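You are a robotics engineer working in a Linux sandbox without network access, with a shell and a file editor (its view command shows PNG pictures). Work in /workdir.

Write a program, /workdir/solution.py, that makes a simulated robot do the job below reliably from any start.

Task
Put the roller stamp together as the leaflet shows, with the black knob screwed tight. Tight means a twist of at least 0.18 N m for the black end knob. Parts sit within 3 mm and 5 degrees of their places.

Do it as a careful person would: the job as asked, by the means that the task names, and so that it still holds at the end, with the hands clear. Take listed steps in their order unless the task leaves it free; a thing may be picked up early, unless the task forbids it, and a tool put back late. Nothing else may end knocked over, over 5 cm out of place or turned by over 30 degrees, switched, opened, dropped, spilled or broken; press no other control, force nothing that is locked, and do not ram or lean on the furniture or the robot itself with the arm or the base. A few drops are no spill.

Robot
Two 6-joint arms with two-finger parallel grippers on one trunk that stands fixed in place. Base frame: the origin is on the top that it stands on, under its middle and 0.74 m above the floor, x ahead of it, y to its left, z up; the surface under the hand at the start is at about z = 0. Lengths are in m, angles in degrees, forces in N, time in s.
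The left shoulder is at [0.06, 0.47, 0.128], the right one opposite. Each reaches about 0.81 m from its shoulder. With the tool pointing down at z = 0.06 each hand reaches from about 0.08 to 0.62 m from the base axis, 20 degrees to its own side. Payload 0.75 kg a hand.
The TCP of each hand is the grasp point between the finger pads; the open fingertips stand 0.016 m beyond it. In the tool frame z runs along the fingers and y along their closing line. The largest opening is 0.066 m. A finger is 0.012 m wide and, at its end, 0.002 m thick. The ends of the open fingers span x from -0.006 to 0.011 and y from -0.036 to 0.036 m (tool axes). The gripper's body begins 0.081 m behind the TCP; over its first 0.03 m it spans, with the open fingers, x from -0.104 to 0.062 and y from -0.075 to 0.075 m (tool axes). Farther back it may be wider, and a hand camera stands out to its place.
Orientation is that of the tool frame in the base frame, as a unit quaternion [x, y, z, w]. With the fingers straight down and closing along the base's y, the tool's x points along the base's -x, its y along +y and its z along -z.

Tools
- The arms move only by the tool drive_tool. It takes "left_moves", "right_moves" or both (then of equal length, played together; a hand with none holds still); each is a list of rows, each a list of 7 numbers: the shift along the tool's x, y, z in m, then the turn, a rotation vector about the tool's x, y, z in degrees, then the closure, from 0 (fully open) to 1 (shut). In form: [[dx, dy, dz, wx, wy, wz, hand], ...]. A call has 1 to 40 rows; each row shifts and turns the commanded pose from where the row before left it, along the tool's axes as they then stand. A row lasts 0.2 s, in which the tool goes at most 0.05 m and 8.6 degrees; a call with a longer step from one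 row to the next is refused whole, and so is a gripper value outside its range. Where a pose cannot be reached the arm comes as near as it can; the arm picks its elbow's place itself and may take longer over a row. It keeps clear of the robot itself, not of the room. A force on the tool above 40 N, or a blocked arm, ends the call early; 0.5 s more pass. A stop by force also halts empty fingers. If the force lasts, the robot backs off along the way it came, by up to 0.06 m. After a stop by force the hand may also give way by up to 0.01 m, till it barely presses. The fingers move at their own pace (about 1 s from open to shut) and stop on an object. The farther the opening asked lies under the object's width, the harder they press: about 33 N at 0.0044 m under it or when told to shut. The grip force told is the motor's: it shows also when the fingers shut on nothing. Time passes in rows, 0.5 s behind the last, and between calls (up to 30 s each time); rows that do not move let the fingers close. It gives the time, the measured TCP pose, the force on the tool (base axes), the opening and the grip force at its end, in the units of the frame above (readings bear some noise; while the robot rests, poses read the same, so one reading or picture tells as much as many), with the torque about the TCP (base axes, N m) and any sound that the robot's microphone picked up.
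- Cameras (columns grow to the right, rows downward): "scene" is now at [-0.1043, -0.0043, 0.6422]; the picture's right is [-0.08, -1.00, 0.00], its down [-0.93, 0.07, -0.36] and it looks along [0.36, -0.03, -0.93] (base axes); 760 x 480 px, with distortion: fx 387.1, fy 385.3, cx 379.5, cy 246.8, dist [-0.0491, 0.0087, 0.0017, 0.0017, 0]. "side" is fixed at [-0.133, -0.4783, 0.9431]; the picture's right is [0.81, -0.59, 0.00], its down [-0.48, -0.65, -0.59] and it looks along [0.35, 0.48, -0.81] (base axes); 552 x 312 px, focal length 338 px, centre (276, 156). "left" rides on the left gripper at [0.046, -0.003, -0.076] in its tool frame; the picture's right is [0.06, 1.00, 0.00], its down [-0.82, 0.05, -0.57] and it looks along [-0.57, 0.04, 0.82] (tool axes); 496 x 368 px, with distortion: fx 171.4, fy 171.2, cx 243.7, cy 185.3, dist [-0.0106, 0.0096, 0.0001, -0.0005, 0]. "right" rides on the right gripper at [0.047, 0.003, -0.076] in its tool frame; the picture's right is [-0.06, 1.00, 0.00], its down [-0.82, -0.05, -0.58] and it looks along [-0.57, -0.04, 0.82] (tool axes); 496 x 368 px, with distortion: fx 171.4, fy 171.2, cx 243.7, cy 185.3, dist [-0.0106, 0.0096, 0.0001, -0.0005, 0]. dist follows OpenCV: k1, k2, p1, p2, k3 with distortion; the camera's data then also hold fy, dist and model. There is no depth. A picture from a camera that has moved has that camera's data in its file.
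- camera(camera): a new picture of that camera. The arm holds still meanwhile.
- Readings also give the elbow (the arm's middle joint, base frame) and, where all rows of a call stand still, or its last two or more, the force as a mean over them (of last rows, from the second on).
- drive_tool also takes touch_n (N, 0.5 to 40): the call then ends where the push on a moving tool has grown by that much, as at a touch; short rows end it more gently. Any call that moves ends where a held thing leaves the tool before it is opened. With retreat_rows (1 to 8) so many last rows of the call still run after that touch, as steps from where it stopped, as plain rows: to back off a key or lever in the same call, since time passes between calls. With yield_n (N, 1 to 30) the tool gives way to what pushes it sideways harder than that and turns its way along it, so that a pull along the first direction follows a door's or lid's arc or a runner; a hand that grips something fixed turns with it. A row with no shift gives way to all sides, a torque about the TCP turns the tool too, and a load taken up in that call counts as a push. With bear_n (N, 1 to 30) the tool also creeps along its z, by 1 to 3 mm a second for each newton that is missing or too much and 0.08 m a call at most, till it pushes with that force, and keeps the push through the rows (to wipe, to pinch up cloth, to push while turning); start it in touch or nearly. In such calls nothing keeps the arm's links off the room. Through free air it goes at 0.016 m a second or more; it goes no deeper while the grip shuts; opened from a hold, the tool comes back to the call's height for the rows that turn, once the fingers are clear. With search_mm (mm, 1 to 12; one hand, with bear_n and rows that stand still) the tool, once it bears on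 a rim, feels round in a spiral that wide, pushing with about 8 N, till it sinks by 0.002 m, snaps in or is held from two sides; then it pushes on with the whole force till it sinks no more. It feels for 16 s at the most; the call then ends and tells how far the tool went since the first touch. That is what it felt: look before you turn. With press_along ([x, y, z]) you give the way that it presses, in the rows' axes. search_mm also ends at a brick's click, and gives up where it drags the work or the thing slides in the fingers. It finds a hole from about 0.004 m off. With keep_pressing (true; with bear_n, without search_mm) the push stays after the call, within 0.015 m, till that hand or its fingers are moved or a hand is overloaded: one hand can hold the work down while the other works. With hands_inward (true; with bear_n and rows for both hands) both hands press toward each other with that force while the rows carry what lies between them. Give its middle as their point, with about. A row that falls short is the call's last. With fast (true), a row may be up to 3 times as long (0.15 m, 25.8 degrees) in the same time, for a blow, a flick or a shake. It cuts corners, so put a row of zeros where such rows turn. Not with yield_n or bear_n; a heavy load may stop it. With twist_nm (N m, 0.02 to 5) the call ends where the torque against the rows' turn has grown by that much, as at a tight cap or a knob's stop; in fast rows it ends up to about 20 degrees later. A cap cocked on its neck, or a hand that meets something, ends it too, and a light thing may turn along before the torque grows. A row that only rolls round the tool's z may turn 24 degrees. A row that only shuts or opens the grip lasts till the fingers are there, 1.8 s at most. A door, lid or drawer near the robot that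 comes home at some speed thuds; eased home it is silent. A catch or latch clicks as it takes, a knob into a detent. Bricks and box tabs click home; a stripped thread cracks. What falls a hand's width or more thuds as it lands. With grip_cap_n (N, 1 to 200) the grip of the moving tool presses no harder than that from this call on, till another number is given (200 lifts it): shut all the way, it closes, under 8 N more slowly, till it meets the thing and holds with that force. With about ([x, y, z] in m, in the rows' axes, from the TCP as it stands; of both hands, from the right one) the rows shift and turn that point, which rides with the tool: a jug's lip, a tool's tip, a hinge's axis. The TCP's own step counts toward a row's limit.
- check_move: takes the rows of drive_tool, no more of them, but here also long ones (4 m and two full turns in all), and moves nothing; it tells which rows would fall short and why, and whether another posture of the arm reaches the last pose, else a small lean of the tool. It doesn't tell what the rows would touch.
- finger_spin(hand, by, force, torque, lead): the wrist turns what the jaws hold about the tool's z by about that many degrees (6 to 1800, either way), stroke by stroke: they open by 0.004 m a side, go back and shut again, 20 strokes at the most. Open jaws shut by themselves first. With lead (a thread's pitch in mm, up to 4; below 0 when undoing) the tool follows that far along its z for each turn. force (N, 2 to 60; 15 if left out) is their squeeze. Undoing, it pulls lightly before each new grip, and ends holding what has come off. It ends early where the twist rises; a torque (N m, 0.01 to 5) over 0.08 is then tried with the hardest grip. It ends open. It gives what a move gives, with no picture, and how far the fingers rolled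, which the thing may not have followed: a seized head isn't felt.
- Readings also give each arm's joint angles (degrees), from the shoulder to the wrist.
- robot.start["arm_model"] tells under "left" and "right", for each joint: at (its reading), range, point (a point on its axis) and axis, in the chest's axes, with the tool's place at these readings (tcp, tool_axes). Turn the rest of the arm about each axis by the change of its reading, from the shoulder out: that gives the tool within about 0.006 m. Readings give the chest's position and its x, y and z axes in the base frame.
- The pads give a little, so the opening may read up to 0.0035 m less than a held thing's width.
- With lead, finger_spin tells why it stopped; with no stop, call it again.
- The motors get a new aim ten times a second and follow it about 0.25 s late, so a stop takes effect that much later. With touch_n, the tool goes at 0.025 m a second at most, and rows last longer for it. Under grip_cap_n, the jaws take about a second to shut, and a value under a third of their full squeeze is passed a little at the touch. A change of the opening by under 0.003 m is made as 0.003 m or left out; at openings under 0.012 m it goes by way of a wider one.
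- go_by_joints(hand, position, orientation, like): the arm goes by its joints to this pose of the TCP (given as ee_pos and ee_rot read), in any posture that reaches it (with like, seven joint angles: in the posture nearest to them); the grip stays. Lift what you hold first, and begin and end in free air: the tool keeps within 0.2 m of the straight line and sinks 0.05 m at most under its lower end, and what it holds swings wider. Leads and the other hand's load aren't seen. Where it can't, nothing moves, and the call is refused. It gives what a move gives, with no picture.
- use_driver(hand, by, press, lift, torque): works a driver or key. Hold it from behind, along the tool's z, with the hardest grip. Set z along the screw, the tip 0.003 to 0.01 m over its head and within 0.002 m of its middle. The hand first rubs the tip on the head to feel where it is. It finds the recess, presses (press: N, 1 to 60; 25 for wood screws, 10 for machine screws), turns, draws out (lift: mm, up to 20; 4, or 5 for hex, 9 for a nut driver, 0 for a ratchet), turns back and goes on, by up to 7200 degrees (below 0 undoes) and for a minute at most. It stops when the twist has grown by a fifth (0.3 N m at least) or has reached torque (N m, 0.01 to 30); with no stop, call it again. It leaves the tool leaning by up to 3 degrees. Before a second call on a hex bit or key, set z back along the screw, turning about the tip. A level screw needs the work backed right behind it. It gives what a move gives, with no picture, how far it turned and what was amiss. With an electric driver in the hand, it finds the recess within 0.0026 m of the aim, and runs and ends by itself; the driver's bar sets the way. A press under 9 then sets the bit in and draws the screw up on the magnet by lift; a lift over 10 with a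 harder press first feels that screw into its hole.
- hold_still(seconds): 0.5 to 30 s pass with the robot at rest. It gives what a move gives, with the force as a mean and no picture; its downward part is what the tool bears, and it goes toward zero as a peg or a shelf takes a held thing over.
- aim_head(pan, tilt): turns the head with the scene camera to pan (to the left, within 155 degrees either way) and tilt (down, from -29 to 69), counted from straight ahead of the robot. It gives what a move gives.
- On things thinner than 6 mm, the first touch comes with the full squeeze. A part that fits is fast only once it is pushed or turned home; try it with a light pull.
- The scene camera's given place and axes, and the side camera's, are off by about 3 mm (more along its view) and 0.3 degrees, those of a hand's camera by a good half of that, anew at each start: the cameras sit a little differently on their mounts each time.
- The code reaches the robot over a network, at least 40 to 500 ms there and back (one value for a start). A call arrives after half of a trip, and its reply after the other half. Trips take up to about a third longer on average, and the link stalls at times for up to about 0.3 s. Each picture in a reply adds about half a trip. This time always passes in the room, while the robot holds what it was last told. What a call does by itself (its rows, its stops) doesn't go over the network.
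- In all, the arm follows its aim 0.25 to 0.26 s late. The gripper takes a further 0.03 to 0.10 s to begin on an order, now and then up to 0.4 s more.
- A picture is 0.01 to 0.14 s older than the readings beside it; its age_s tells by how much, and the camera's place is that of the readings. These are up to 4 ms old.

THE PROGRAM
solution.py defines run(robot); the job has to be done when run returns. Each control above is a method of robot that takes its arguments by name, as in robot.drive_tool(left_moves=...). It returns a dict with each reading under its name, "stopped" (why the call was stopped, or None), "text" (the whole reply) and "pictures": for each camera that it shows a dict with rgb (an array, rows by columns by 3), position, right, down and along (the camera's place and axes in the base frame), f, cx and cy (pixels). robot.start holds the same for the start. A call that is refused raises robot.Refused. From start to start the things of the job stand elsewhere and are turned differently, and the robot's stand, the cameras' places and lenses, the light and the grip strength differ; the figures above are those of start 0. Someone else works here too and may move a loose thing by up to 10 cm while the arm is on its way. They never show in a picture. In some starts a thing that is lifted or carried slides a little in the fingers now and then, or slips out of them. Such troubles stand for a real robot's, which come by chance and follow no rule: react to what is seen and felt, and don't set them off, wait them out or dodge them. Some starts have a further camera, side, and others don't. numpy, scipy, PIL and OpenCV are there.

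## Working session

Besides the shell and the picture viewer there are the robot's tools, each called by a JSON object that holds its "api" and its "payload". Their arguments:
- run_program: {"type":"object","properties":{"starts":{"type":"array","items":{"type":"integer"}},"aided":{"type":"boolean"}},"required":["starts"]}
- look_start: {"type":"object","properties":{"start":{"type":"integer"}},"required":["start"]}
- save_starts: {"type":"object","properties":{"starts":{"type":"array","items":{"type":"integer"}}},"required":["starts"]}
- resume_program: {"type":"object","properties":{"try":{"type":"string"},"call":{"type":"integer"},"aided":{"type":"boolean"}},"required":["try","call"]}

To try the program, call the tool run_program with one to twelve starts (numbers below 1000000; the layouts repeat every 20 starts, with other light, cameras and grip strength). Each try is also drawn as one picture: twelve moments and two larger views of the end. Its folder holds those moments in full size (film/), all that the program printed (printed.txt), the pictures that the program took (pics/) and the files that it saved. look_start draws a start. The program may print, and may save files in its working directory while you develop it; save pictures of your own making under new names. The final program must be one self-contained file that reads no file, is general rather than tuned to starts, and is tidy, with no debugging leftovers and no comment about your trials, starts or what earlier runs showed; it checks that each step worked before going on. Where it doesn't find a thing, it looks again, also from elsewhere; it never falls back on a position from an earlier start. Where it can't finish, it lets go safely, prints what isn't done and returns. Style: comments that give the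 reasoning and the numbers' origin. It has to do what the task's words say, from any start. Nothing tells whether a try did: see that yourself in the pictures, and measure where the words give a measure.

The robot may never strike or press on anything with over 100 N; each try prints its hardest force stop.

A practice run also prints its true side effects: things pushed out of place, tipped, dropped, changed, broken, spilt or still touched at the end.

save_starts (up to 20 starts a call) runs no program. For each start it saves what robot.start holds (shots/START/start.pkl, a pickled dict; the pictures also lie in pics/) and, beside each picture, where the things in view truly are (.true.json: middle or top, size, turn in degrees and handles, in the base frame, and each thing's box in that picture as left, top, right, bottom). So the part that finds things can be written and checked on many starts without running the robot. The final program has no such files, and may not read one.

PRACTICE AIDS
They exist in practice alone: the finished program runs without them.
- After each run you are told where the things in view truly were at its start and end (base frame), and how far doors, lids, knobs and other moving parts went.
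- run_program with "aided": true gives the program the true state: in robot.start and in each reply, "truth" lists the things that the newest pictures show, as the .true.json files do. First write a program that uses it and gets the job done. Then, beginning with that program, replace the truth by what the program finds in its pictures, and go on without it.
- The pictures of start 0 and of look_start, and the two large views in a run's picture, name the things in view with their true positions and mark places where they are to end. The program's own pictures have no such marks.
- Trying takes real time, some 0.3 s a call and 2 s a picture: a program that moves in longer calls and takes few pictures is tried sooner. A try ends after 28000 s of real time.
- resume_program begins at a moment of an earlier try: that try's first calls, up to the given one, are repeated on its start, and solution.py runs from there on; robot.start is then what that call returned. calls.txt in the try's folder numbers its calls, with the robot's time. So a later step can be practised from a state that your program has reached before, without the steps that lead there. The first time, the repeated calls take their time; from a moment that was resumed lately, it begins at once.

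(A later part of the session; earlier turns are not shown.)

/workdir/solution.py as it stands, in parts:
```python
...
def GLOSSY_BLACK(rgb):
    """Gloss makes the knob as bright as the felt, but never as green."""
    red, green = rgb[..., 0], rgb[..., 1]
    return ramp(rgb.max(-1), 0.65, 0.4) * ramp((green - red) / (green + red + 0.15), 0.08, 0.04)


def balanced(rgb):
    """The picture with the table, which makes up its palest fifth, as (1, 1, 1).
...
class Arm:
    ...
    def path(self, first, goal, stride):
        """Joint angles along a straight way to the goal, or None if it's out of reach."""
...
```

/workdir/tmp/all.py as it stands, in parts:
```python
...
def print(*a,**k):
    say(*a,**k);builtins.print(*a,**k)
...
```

View /workdir/tmp/a.png

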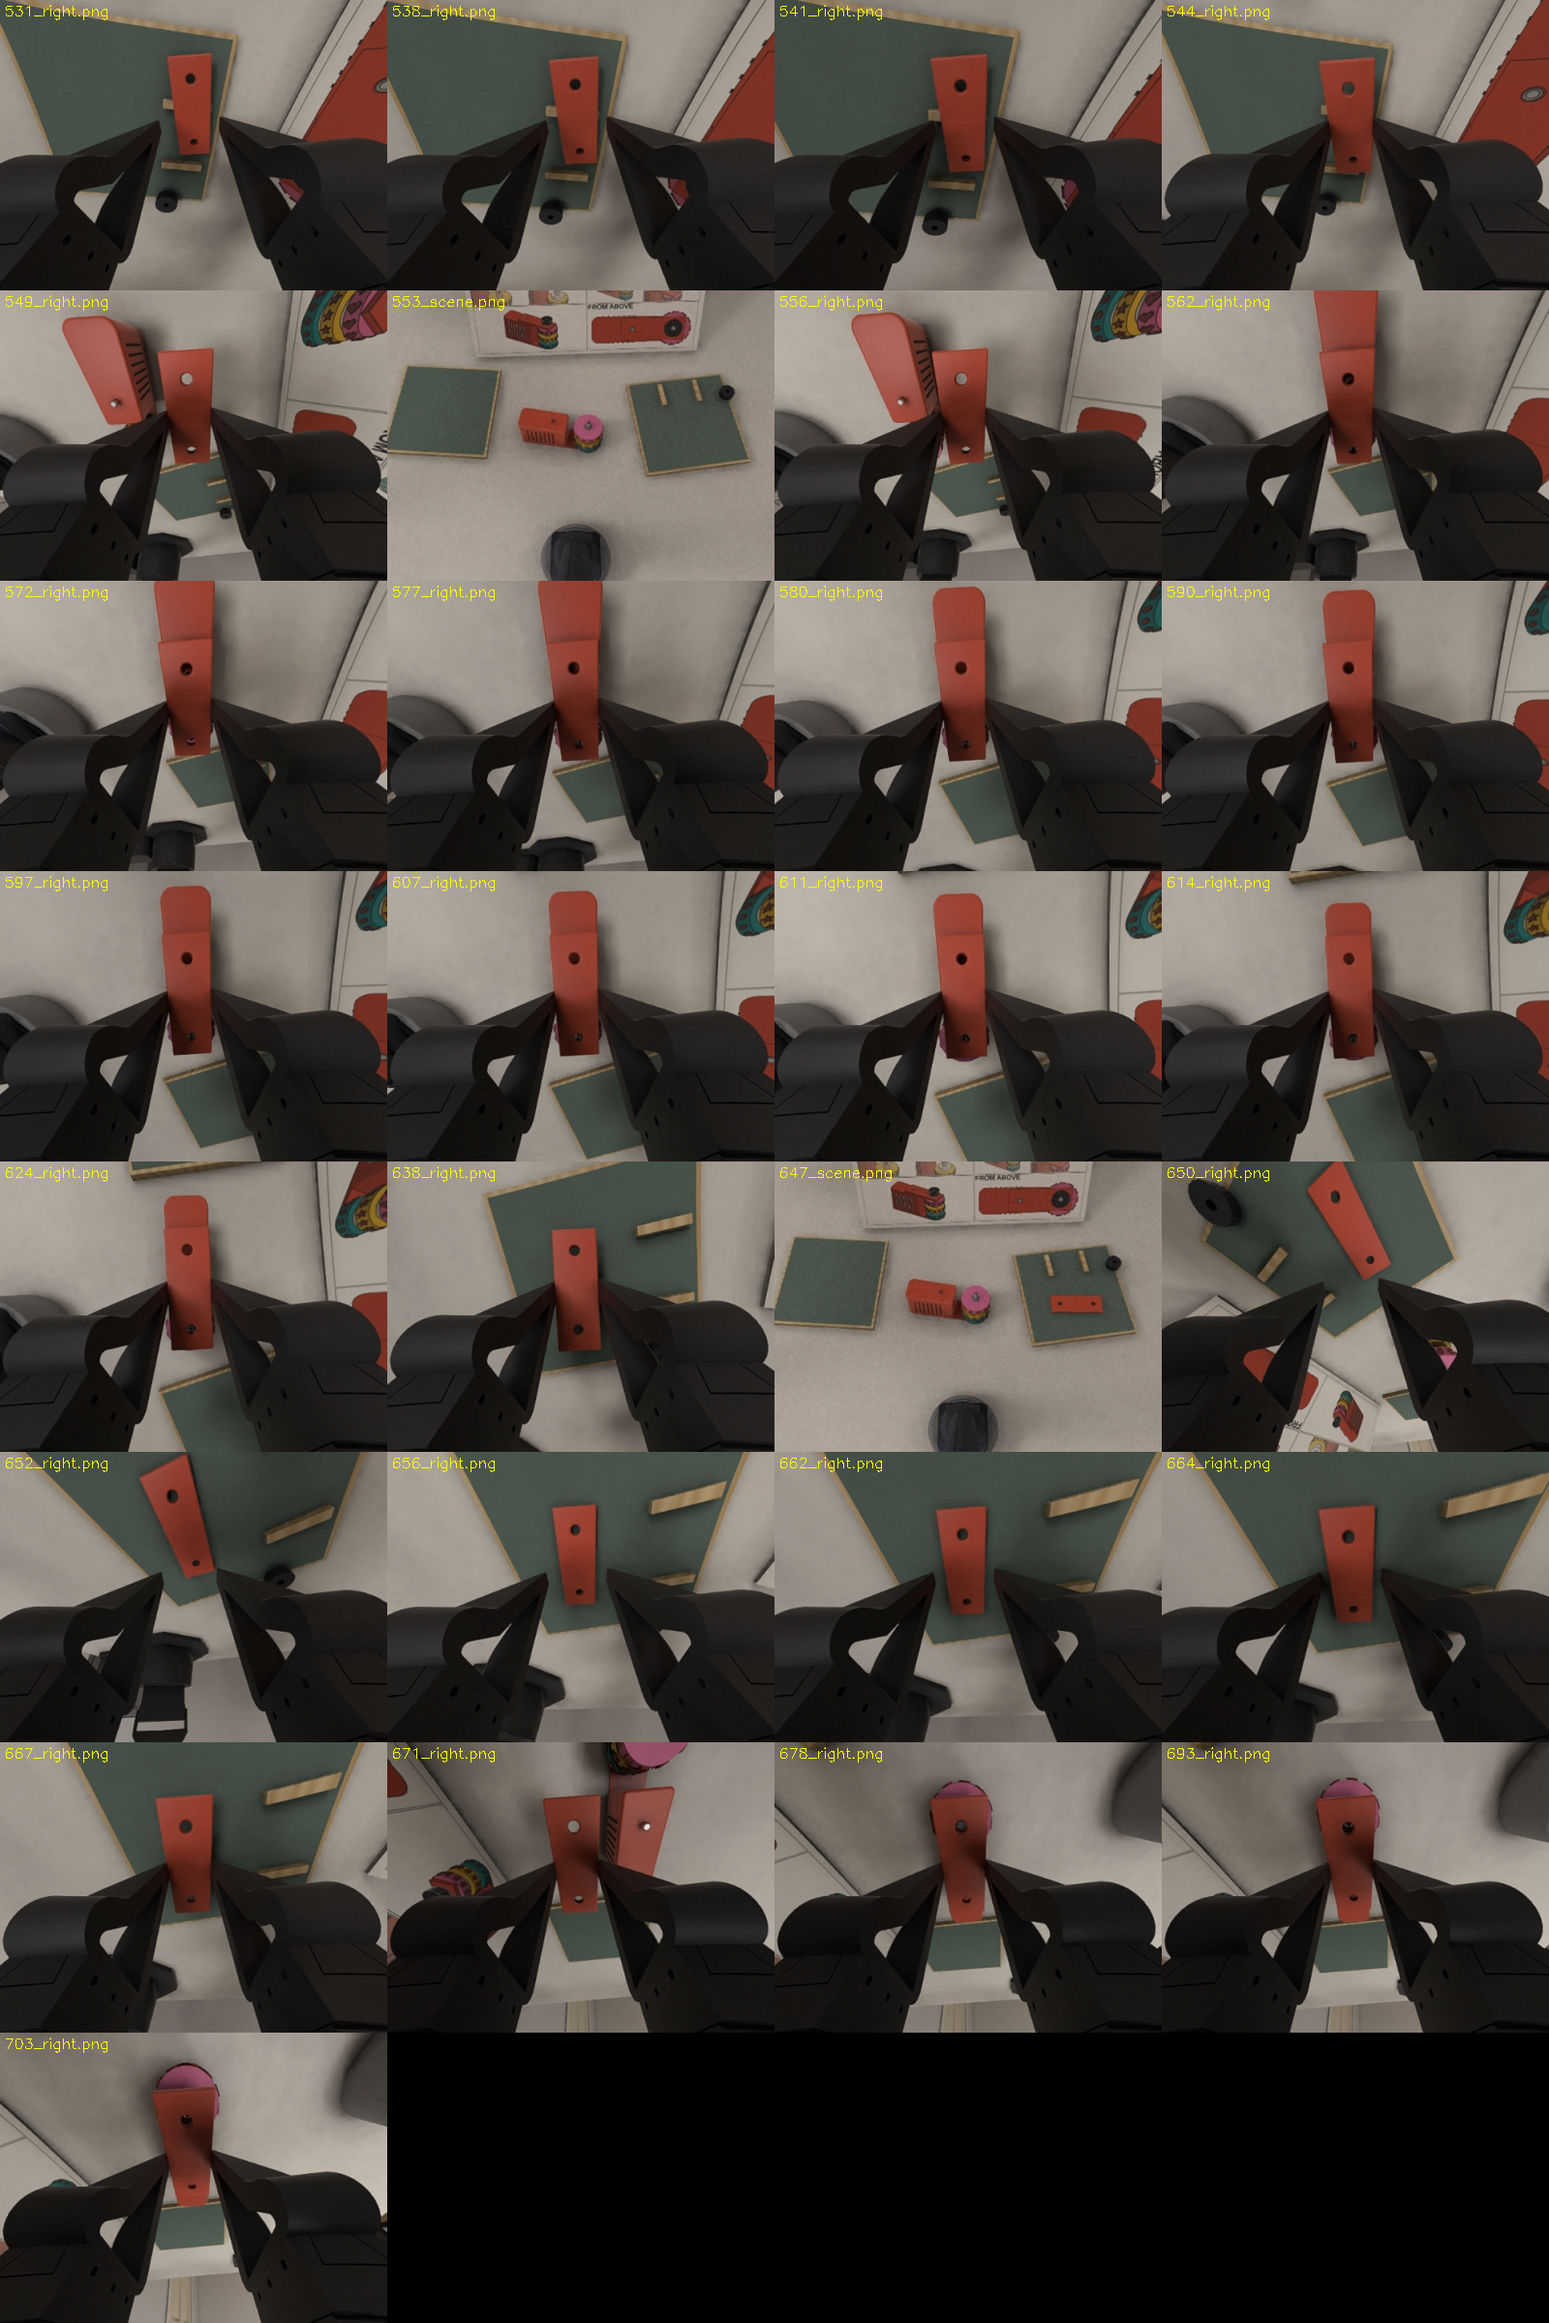

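View /workdir/tmp/b.png

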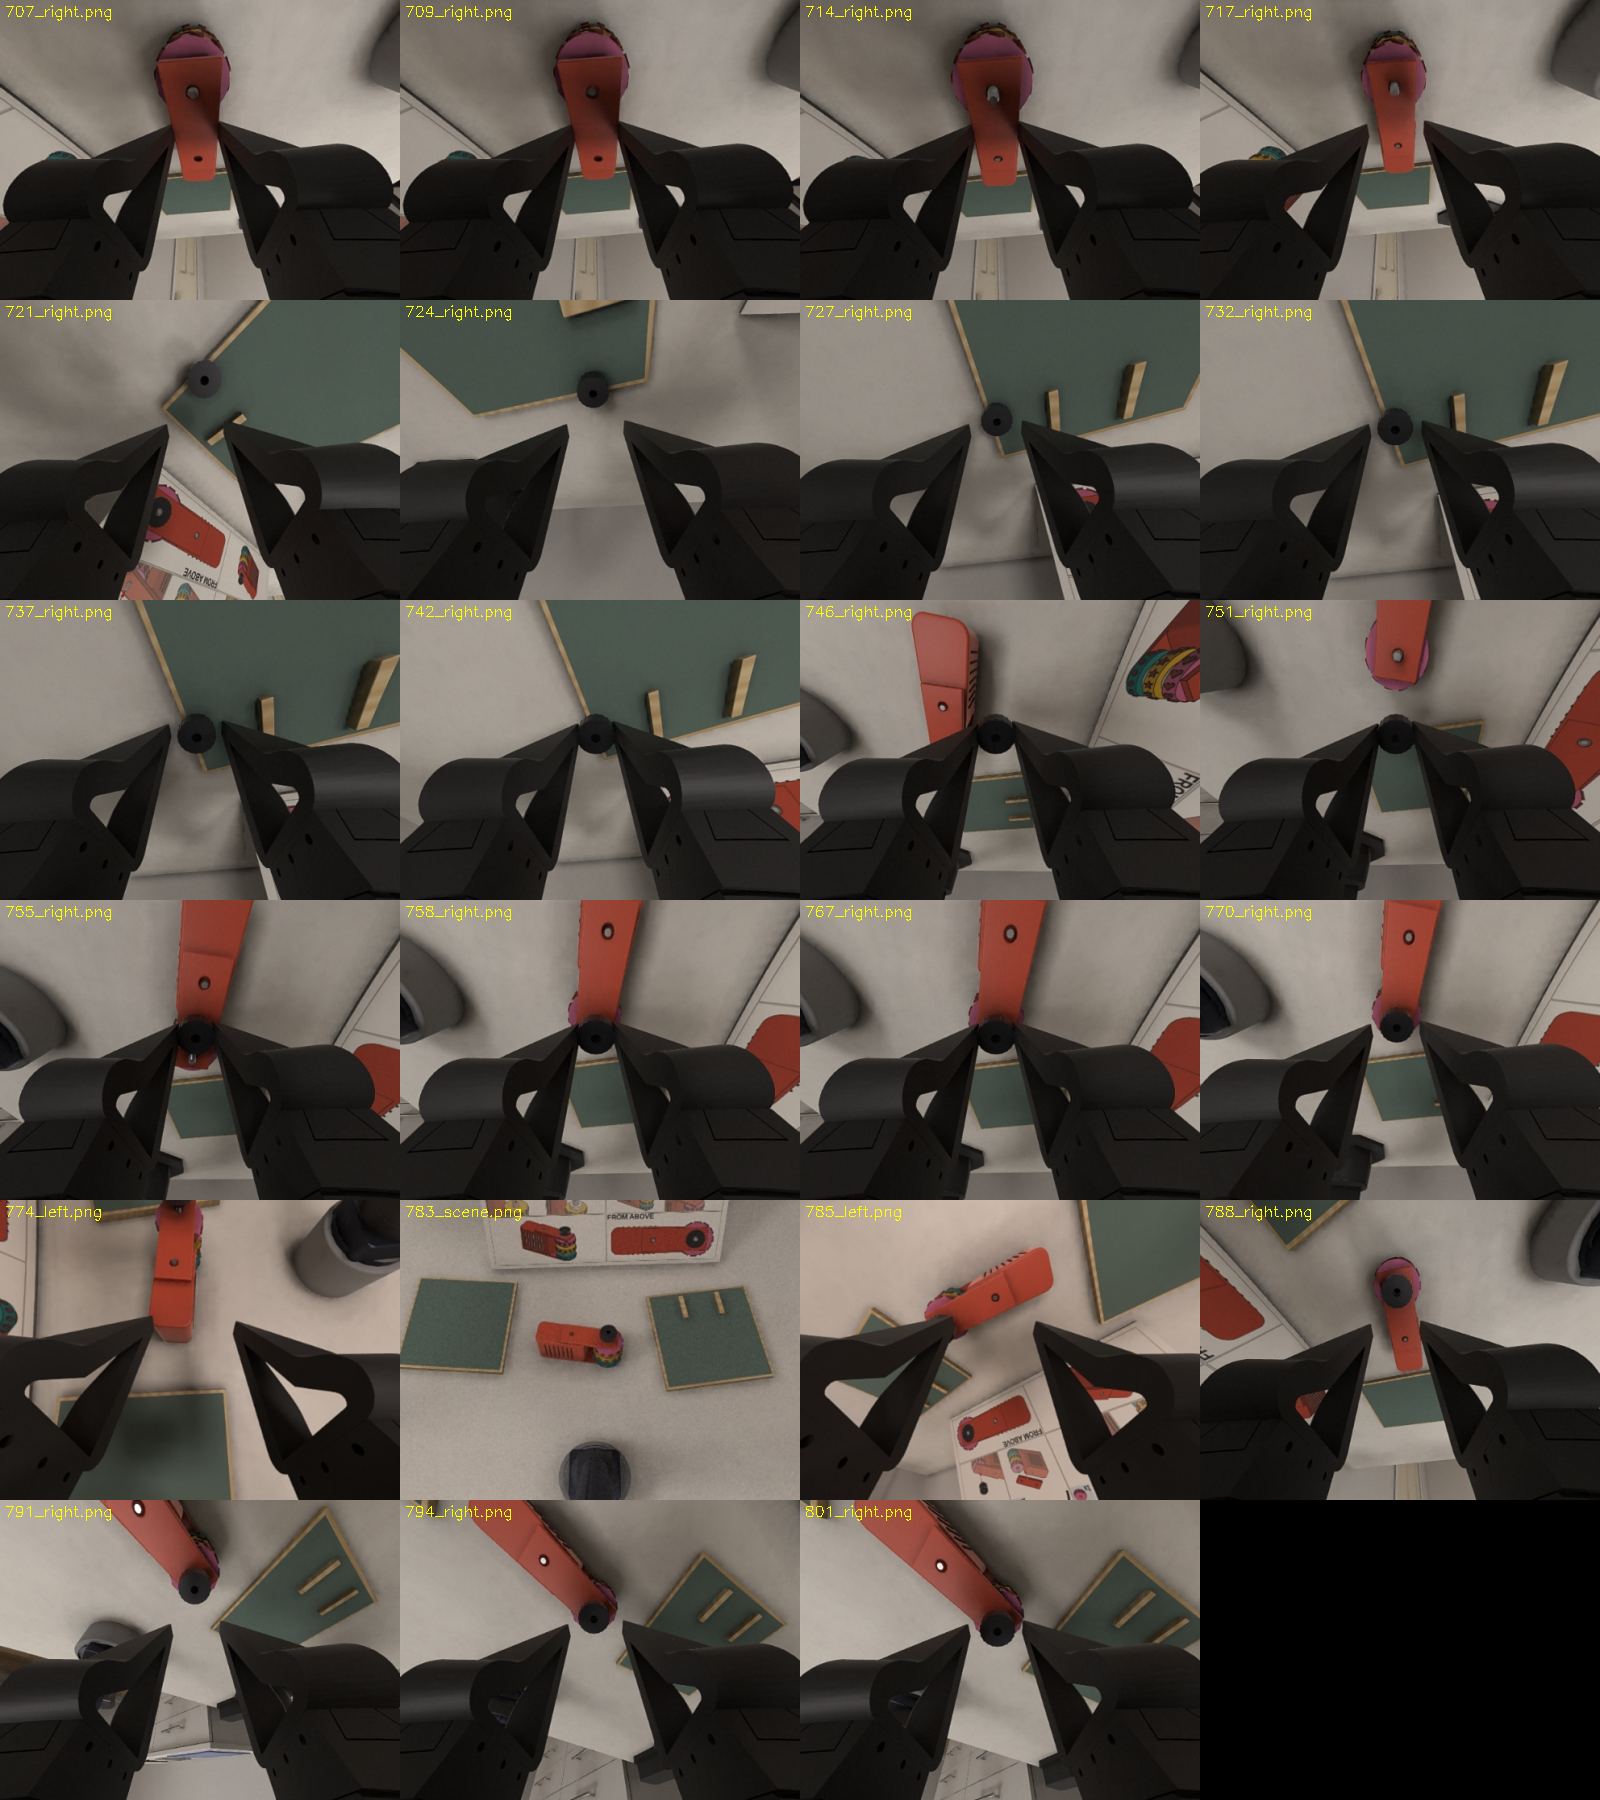

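View /workdir/tmp/c.png

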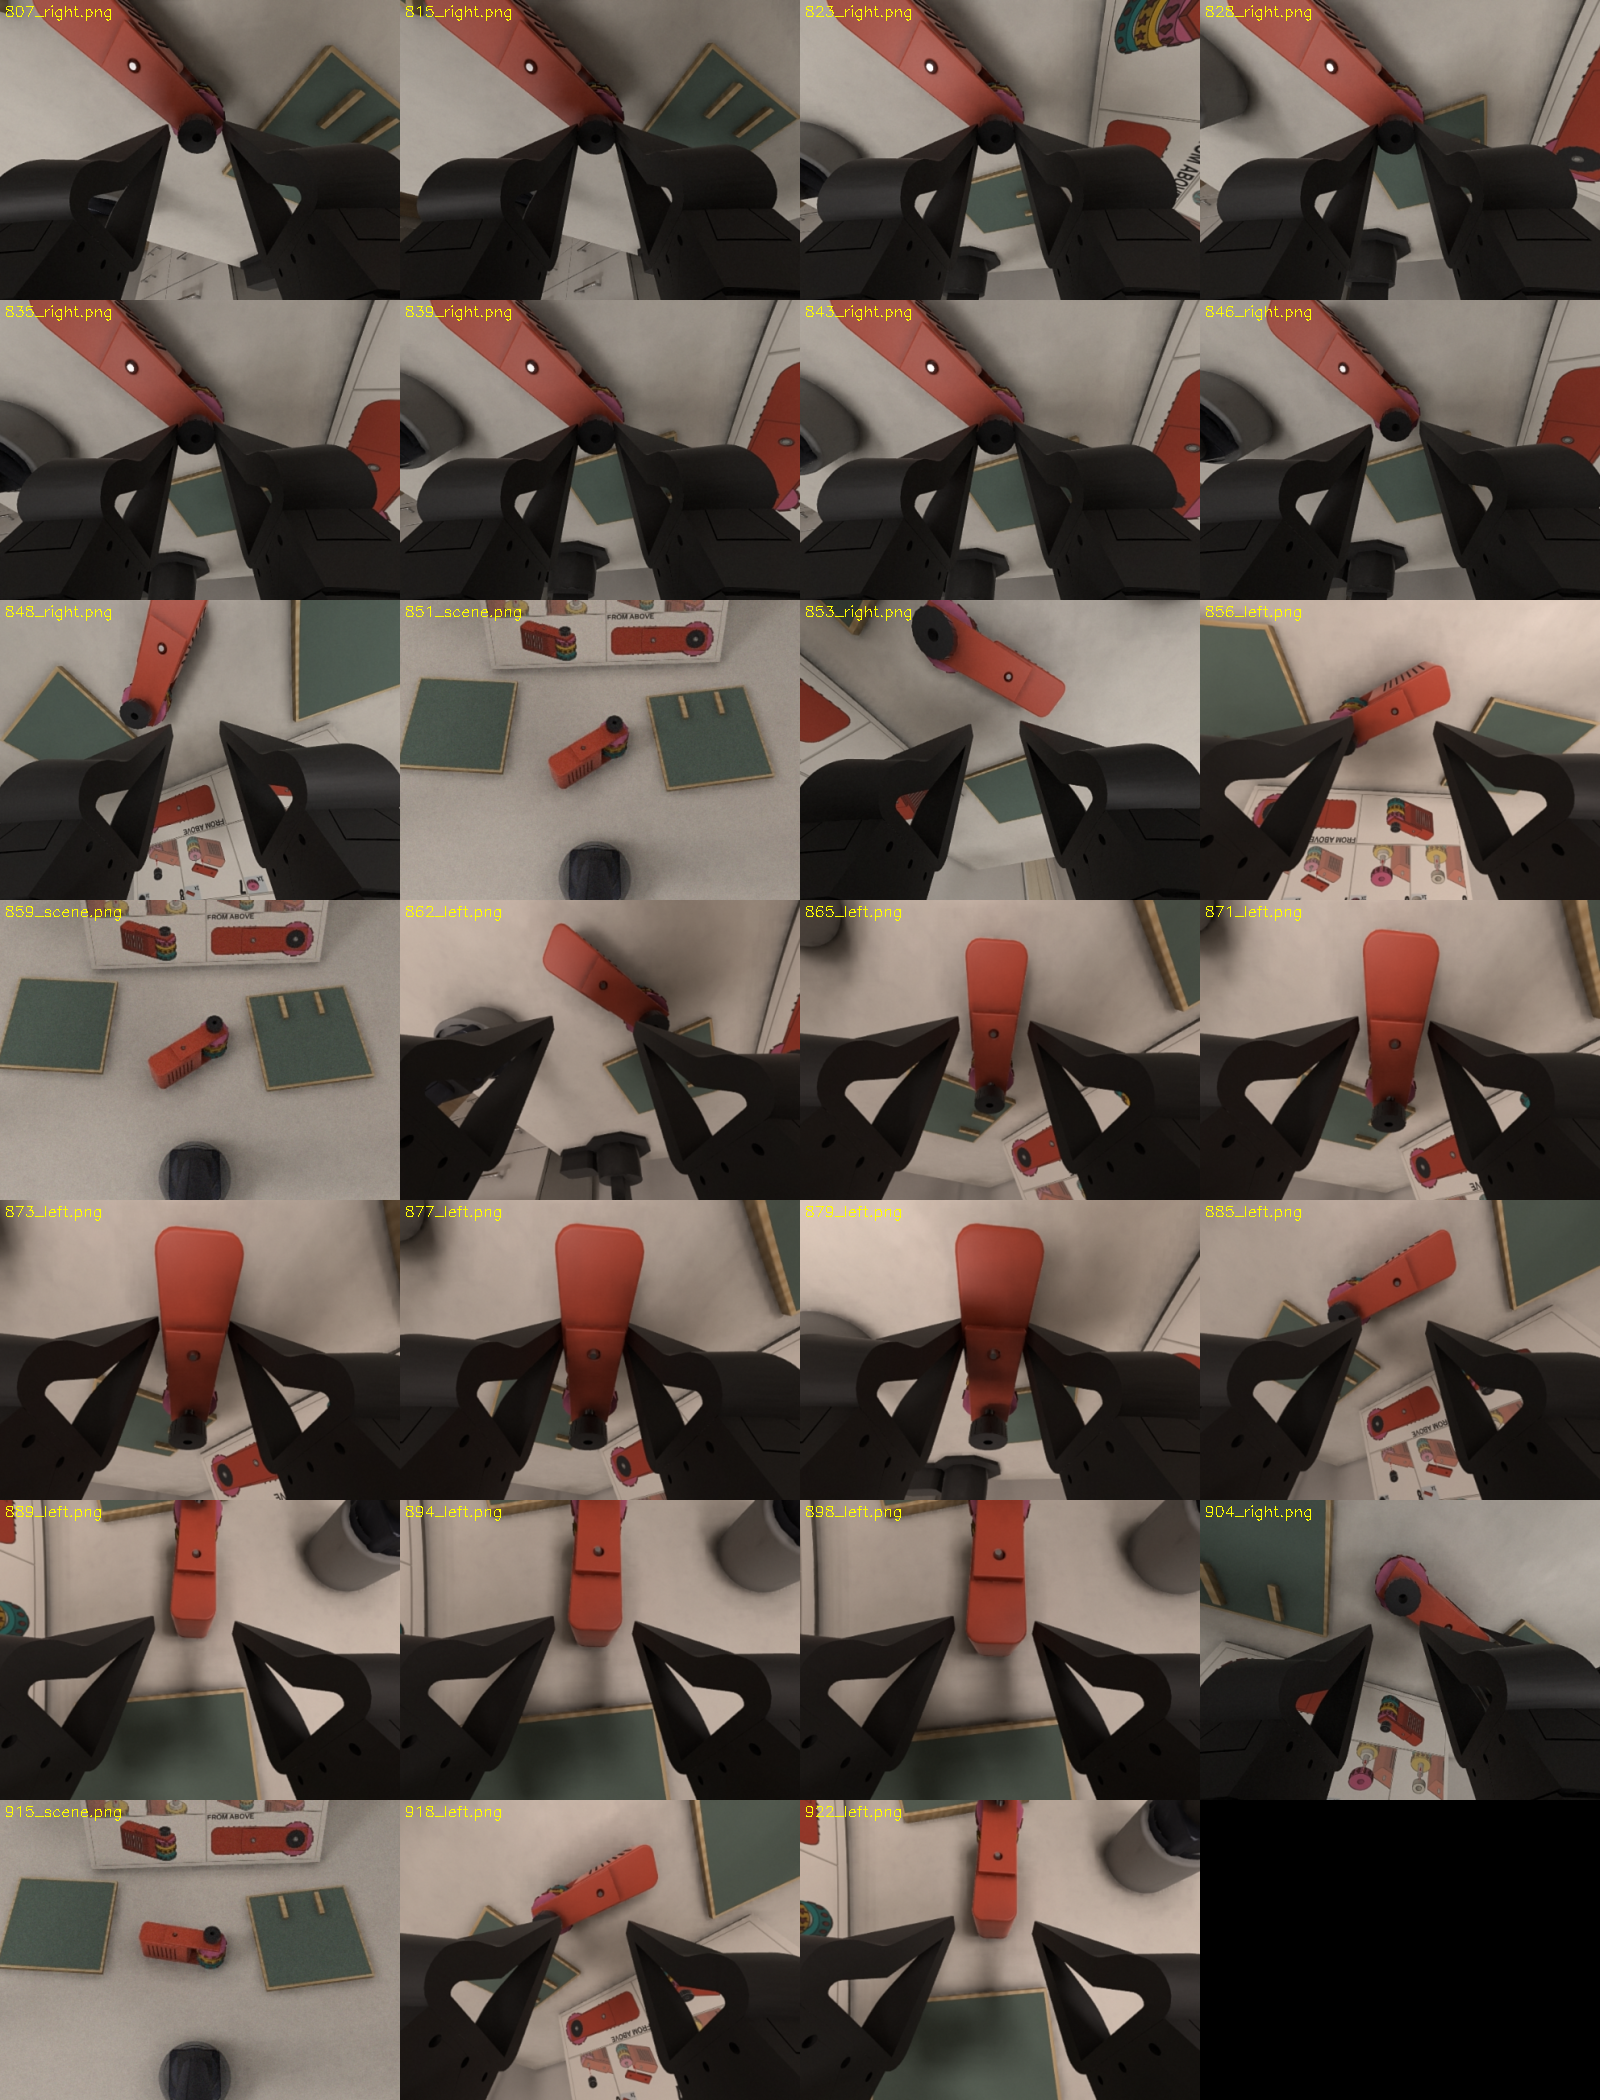

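View /workdir/tmp/d.png

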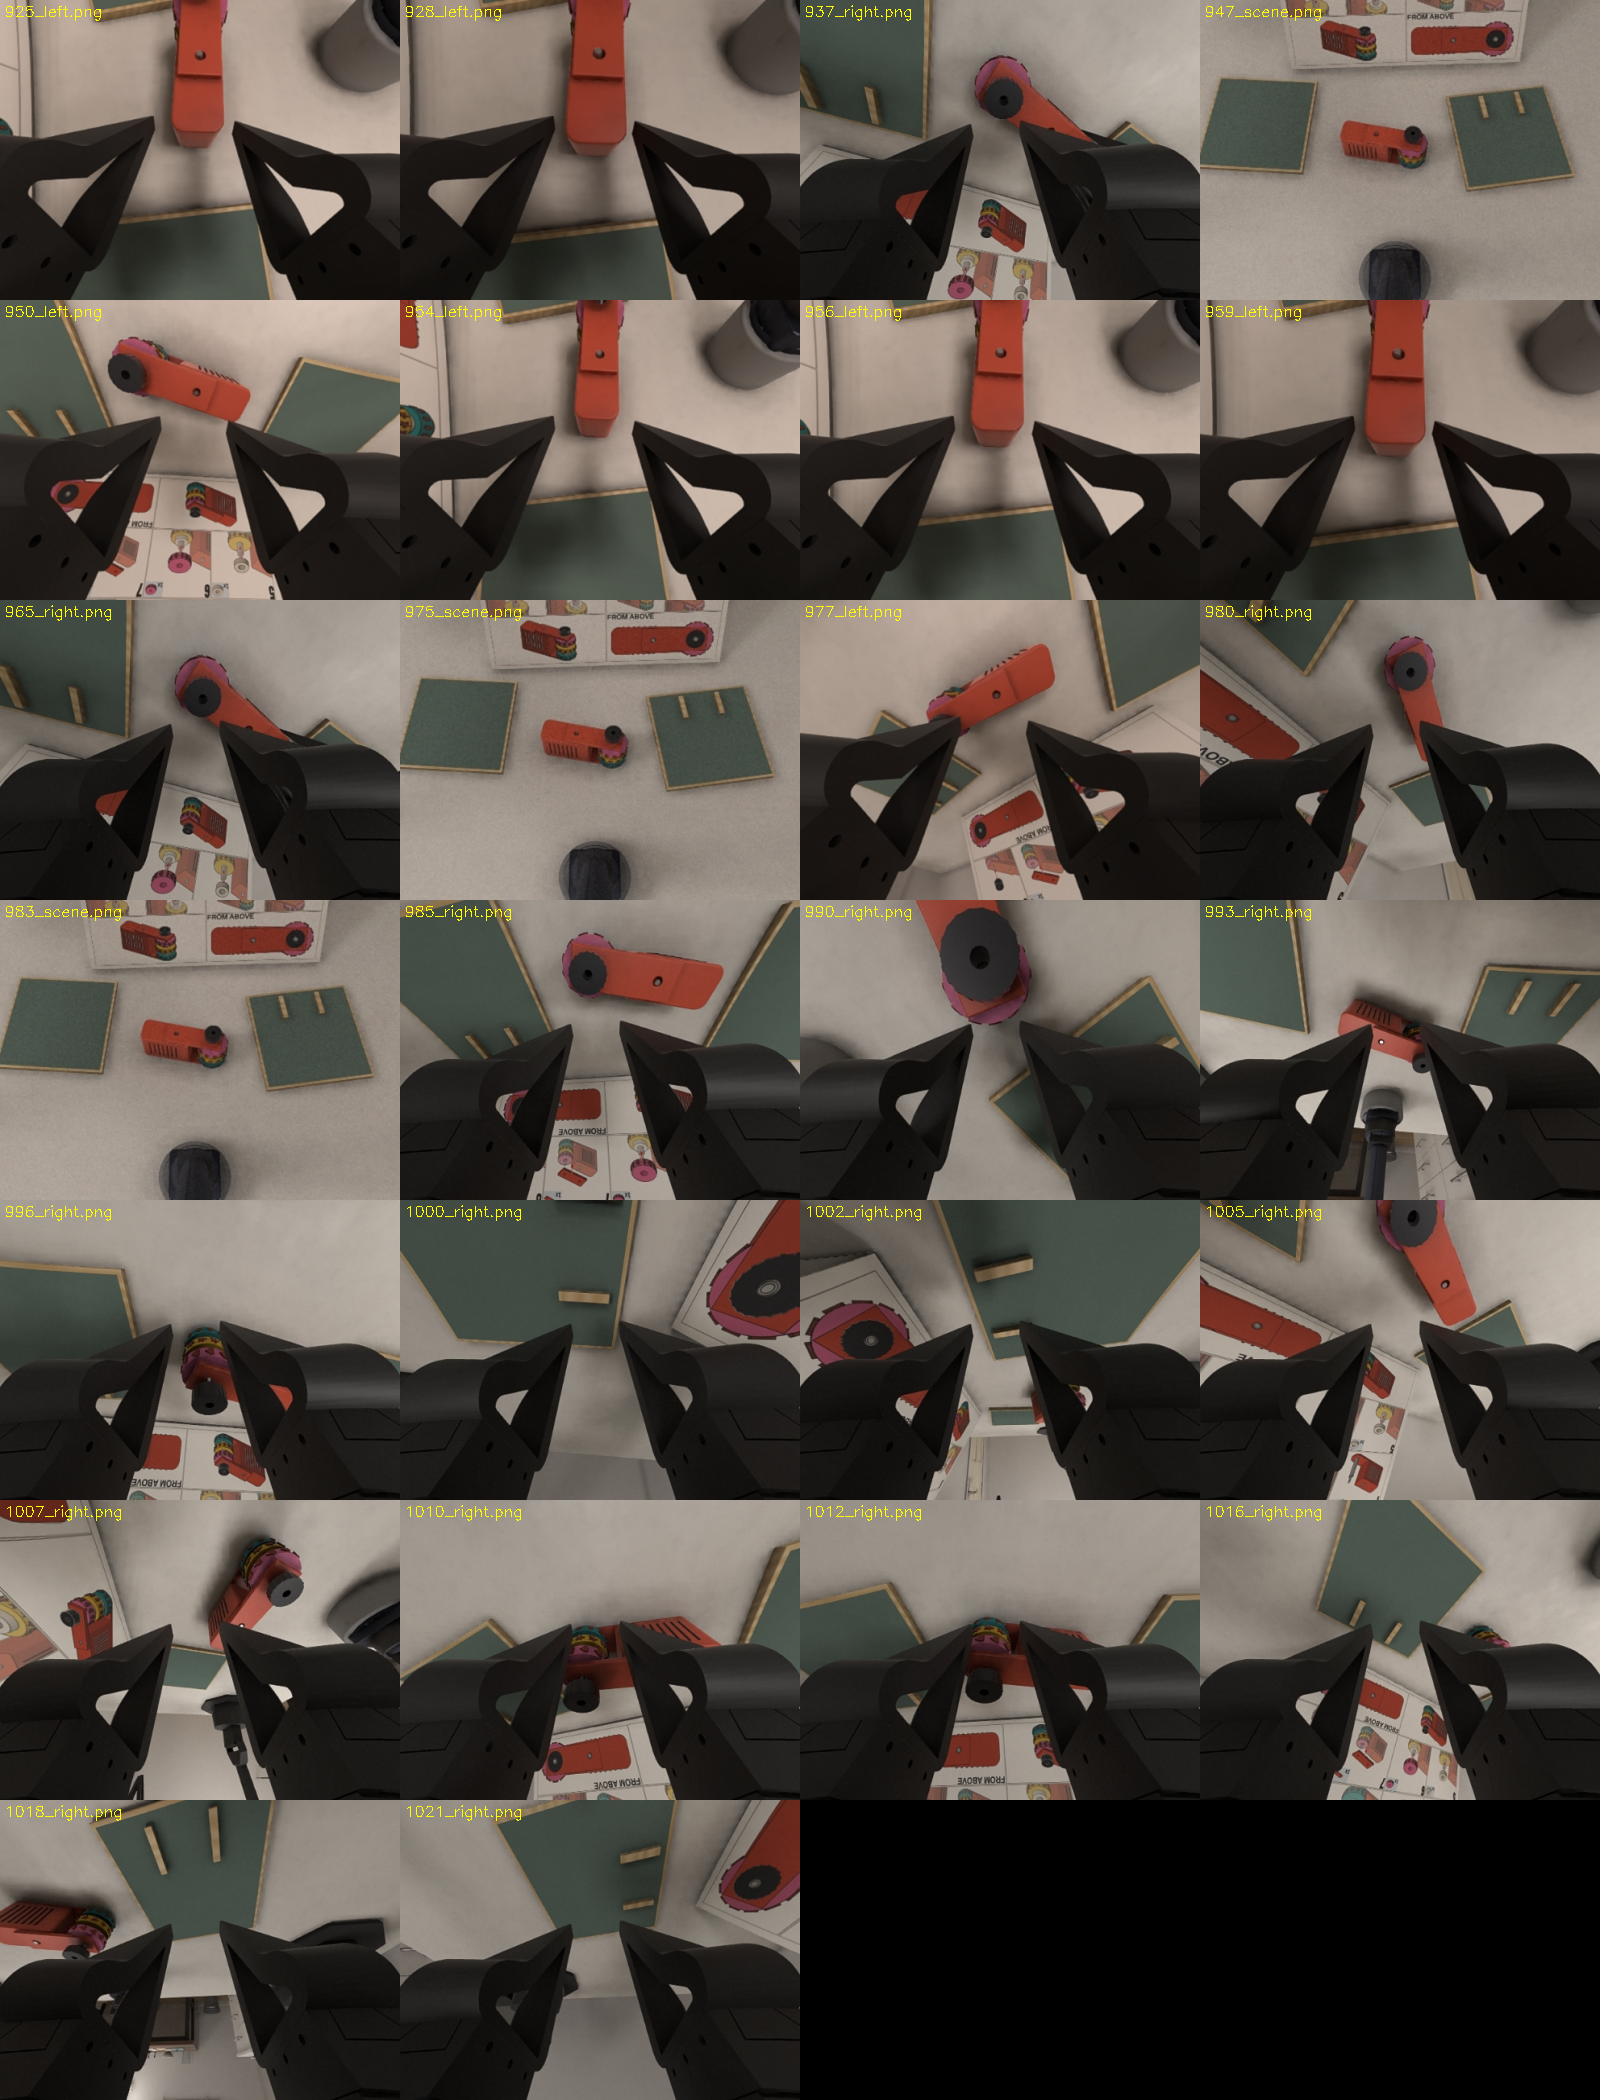

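```bash
cd /workdir && ls dev tmp/*.py | tr '\n' ' '; cat dev/go.py | head -120; cat dev/build.py
```

```text
tmp/all.py tmp/c1.py tmp/c10.py tmp/c11.py tmp/c12.py tmp/c13.py tmp/c14.py tmp/c15.py tmp/c16.py tmp/c17.py tmp/c18.py tmp/c2.py tmp/c3.py tmp/c4.py tmp/c5.py tmp/c6.py tmp/c7.py tmp/c8.py tmp/c9.py tmp/e1.py tmp/e2.py tmp/e3.py tmp/e33.py tmp/e34.py tmp/e35.py tmp/e36.py tmp/e37.py tmp/e38.py tmp/e4.py tmp/e40.py tmp/e41.py tmp/e5.py tmp/f1.py tmp/final_036.py tmp/k9.py tmp/s2.py tmp/unused.py  dev: backl.py build.py col.py dbg.py e1.py e2.py e3.py e4.py ed.py ends.py fing.py fing2.py fitbody.py fitkin.py fitplay.py go.py k1.py k2.py k3.py k4.py kf.py kin.py lag.py lay.py lg.py lib0.py lib1.py load.py mont.py mv.py off.py ov.py pecks.py pic.py pre.py r1.py r10.py r2.py r3.py r4.py r5.py r6.py r7.py r8.py r9.py seq.py short.py sweep.py t1.py t10.py t11.py t12.py t13.py t2.py t3.py t4.py t5.py t6.py t7.py t8.py t9.py vis0.py z1.py z2.py z3.py z4.py KEEP=True
_whole=run
def run(robot):
    if 'STATE' not in globals(): return _whole(robot)
    job=restore(robot,STATE)
    for arm in job.arms:
        if arm.load is not None:
            try:
                part=arm.load
                if slant_of(arm.grip)>17*DEG: job.lay_down(arm)
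                else: job.put_on(arm);job.check_on(arm,part);job.fitted.append(job.loose.pop(0))
            except Trouble as t: print('Mishap',t);job.recover()
    job.assemble();job.finish()
import sys,glob,re,pickle,base64
mode=sys.argv[1] if len(sys.argv)>1 else 'dev'
F=sorted(glob.glob('/workdir/src/*.py'))
s=[open(f).read() for f in F]
if mode=='final':
    t=''.join(l for l in ''.join(s).splitlines(True) if not l.rstrip().endswith('# dev'))
else:
    t=s[0]+open('/workdir/dev/pre.py').read()+''.join(s[1:])
    for m in sys.argv[2:]:
        if ':' in m:
            r,tag=m.split(':');st=pickle.load(open(f'/workdir/runs/{r}/states.pkl','rb'))[tag];print('resume',r,'call',st['calls'])
            t+=f'\nimport base64\nSTATE=pickle.loads(base64.b64decode({base64.b64encode(pickle.dumps(st))!r}))\n'
        else: t+='\n'+open(m).read()
    t+='''
_run=run
def run(robot):
    try: _run(Counting(robot))
    finally: dump()
'''
compile(t,'solution.py','exec')
open('/workdir/solution.py','w').write(t)
```

```bash
cd /workdir && cat > tmp/col4000.py <<'E'
import sys,json,cv2,numpy as np
sys.path.insert(0,'/workdir')
import solution as S
from PIL import Image
def load(p):
    j=json.load(open(p.replace('.png','.json')));j['rgb']=np.array(Image.open(p).convert('RGB'));return j
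ims=[]
for n in ['788_right','791_right','904_right','937_right','965_right','980_right','985_right','990_right']:
    j=load(f'runs/046_start4000/pics/{n}.png')
    rgb=S.balanced(j['rgb'])
    g=S.GLOSSY_BLACK(rgb)
    a=np.clip(rgb*200,0,255).astype(np.uint8)[:220,120:380,::-1]
    b=np.repeat((g*255).astype(np.uint8)[:220,120:380,None],3,2)
    ims.append(np.vstack([a,b]))
    if n=='904_right': print(rgb[105:135:5,235:270:6].round(2)); print(j['rgb'][105:135:5,235:270:6])
im=np.vstack([np.hstack(ims[:4]),np.hstack(ims[4:])])
cv2.imwrite('tmp/a.png',cv2.resize(im,None,fx=1.4,fy=1.4))
print(j.keys())
E
python tmp/col4000.py
```

```text
[[[0.2  0.19 0.2 ]
  [0.23 0.23 0.24]
  [0.23 0.23 0.24]
  [0.23 0.25 0.26]
  [0.24 0.25 0.26]
  [0.25 0.24 0.26]]

 [[0.21 0.21 0.22]
  [0.21 0.21 0.23]
  [0.21 0.22 0.23]
  [0.23 0.23 0.25]
  [0.23 0.24 0.25]
  [0.23 0.23 0.25]]

 [[0.19 0.21 0.22]
  [0.21 0.2  0.22]
  [0.23 0.23 0.24]
  [0.16 0.16 0.17]
  [0.22 0.22 0.24]
  [0.23 0.23 0.26]]

 [[0.2  0.2  0.21]
  [0.21 0.23 0.24]
  [0.11 0.11 0.11]
  [0.08 0.07 0.08]
  [0.21 0.21 0.24]
  [0.23 0.22 0.24]]

 [[0.18 0.19 0.2 ]
  [0.18 0.19 0.2 ]
  [0.16 0.16 0.17]
  [0.06 0.05 0.06]
  [0.21 0.22 0.22]
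  [0.22 0.23 0.24]]

 [[0.18 0.18 0.2 ]
  [0.18 0.19 0.21]
  [0.19 0.2  0.21]
  [0.2  0.21 0.22]
  [0.21 0.22 0.22]
  [0.23 0.23 0.24]]]
[[[32 29 29]
  [36 34 35]
  [36 35 35]
  [37 37 37]
  [38 37 37]
  [39 36 37]]

 [[33 31 32]
  [33 32 33]
  [33 33 33]
  [36 35 36]
  [37 36 36]
  [36 34 36]]

 [[31 31 31]
  [33 30 32]
  [36 35 34]
  [25 24 24]
  [35 33 34]
  [37 35 37]]

 [[32 30 30]
  [34 34 34]
  [18 17 16]
  [13 11 11]
  [34 32 34]
  [36 33 34]]

 [[29 29 29]
  [29 29 29]
  [25 24 25]
  [ 9  8  8]
  [33 33 32]
  [35 34 34]]

 [[28 27 28]
  [29 28 30]
  [31 30 30]
  [32 31 32]
  [33 33 32]
  [36 35 35]]]
dict_keys(['position', 'right', 'down', 'along', 'f', 'cx', 'cy', 'fy', 'dist', 'model', 'age_s', 'rgb'])
```

View /workdir/tmp/a.png

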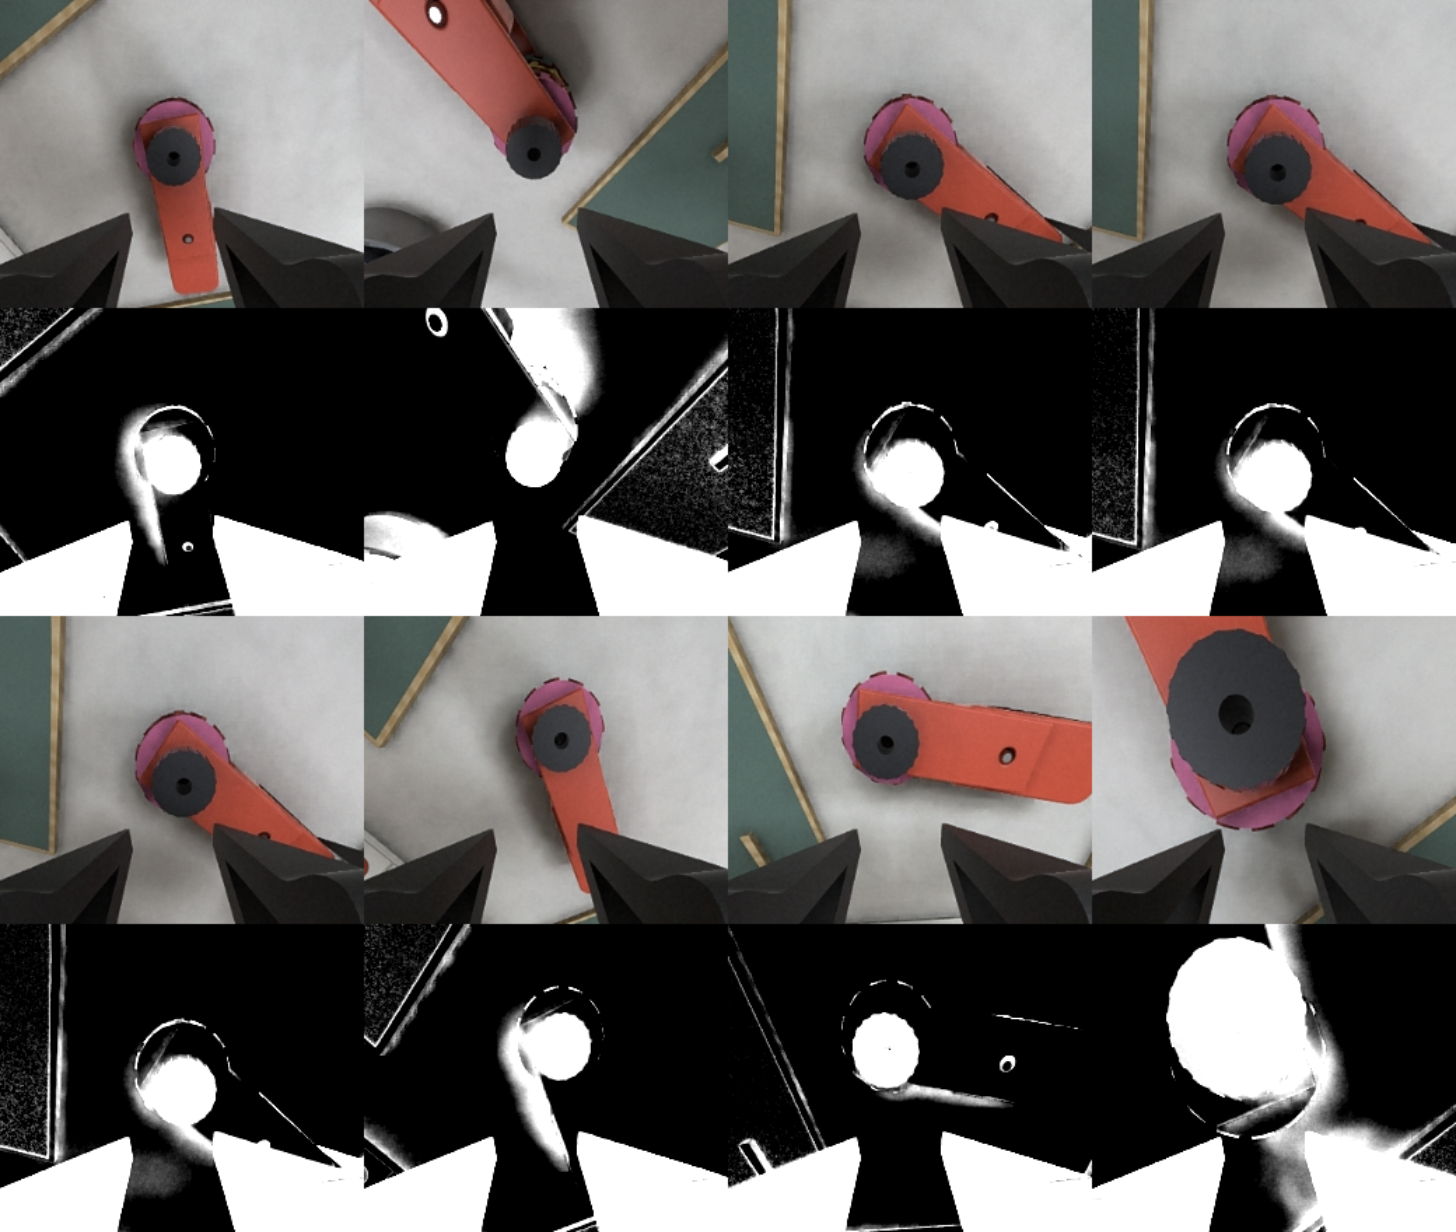

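{"api": "save_starts", "payload": {"starts": [4000]}}

```text
shots/4000: start.pkl, pics/000_scene.true.json, pics/000_right.true.json, pics/000_left.true.json, pics/000_side.true.json
```

```bash
cd /workdir && cat dev/off.py | head -60; cat dev/ed.py; ls runs | sed 's/_.*//' | sort | uniq -c | tr '\n' ';'
```

```text
LOG=[]
exec(''.join(open(f'/workdir/src/{n}.py').read() for n in('a_geom','b_view','c_arm'))+open('/workdir/dev/dbg.py').read())
class Mock:
    def __init__(s,start): s.start=start
    def camera(s,camera): return {'pictures':{camera:s.pic}}
def view_of(arm,l):
    arm.read(l[3]);arm.robot.pic=l[2];return arm.look()
def board_shape(h=86):
    p=Prism(-h,h,h,(0.01,0.01),0,9,pitch=5)
    return Shape(lambda eye:p.edges(eye,TOP),FELT)
def sighting(view,shape,fit,index):
    points,across,way,offsets,strength=match_edges(view,shape,fit.pose,1.5)
    good=(strength>0.25)&(np.abs(offsets)<0.7)
    return view.joints,index,apply(inv(fit.pose),points[good])[::2],unit(across[good][::2])@view.pose[:3,:3]
def calib(st,h=86,show=False):
    log,ml,start=pickle.load(open(f'/workdir/runs/005_start{st}/log.pkl','rb'))
    truth={t['name']:t for t in start['truth']}
    boards=[upright([*truth[n]['centre'][:2],0],truth[n]['yaw']*DEG) for n in('wheel board','spacer board')]
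    robot=Mock(start);arms={};ims=[];B=board_shape(h)
    for side in('left','right'):
        a=arms[side]=Arm(robot,side);a.boards=boards;S=[]
        own=side=='right'
        L=[l for l in log if l[1]==side];L=[l for l in L if l[0]=='board']+[l for l in L if l[0] not in('board','step')]
        for i,l in enumerate(L):
            v=view_of(a,l)
            for k in((int(own),) if i<3 else (0,1)):
                if i<3: f=Fit([v],B,a.boards[k],[20*MM]*3+[4*DEG]*3,(25,18,12,8,5,3,2,1.5))
                else: f=Fit([v],B,a.boards[k],[5*MM]*3+[1*DEG]*3,(8,5,3,2,1.5))
                good=f.score>0.18 and f.count>25
                if show: print(side,l[0],k,round(f.score,2),f.count,(gap(a.boards[k],f.pose)/np.r_[[MM]*3,[DEG]*3]))
                if good: S.append(sighting(v,B,f,k))
                if i<3: ims.append(overlay(v,B,f.pose,180,1))
            if i in(0,2,8,len(L)-1):
                t=time.time();e=a.calibrate(S,boards)
                if show or i>10: print(st,side,len(S),'off',a.offset/DEG,'sag',a.sag/DEG,'err',round(e/DEG,3),[gap(b,c)[[0,1,5]]/[MM,MM,DEG] for b,c in zip(boards,a.boards)],round(time.time()-t,2))
    if show: mont(ims,'/workdir/tmp/a.png',3)
    return arms,log,start
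if __name__=='__main__':
    calib(1,show=True)
    for h in(84.5,85,85.5):
        print(h)
        for st in(6,8,9): calib(st,h)
def sub(p,a,b,n=1):
    p='/workdir/src/'+{'a':'a_geom.py','b':'b_view.py','c':'c_arm.py','d':'d_things.py','e':'e_job.py'}[p]
    s=open(p).read();assert s.count(a)>=1,(p,a);assert n is None or s.count(a)==n,(s.count(a),a);open(p,'w').write(s.replace(a,b))
      1 002;      1 003;      1 004;      4 005;      1 006;      1 007;      1 008;      1 009;      1 010;      1 011;      1 012;      1 013;      1 014;      1 015;      1 016;      1 017;      1 018;      1 019;      1 020;      1 021;      1 022;      1 023;      3 024;      1 025;      1 026;      1 027;      2 028;      4 029;      1 030;      6 031;     11 032;     12 033;     11 034;     12 035;     10 036;     10 037;     10 038;     10 039;      1 040;     12 046;
```

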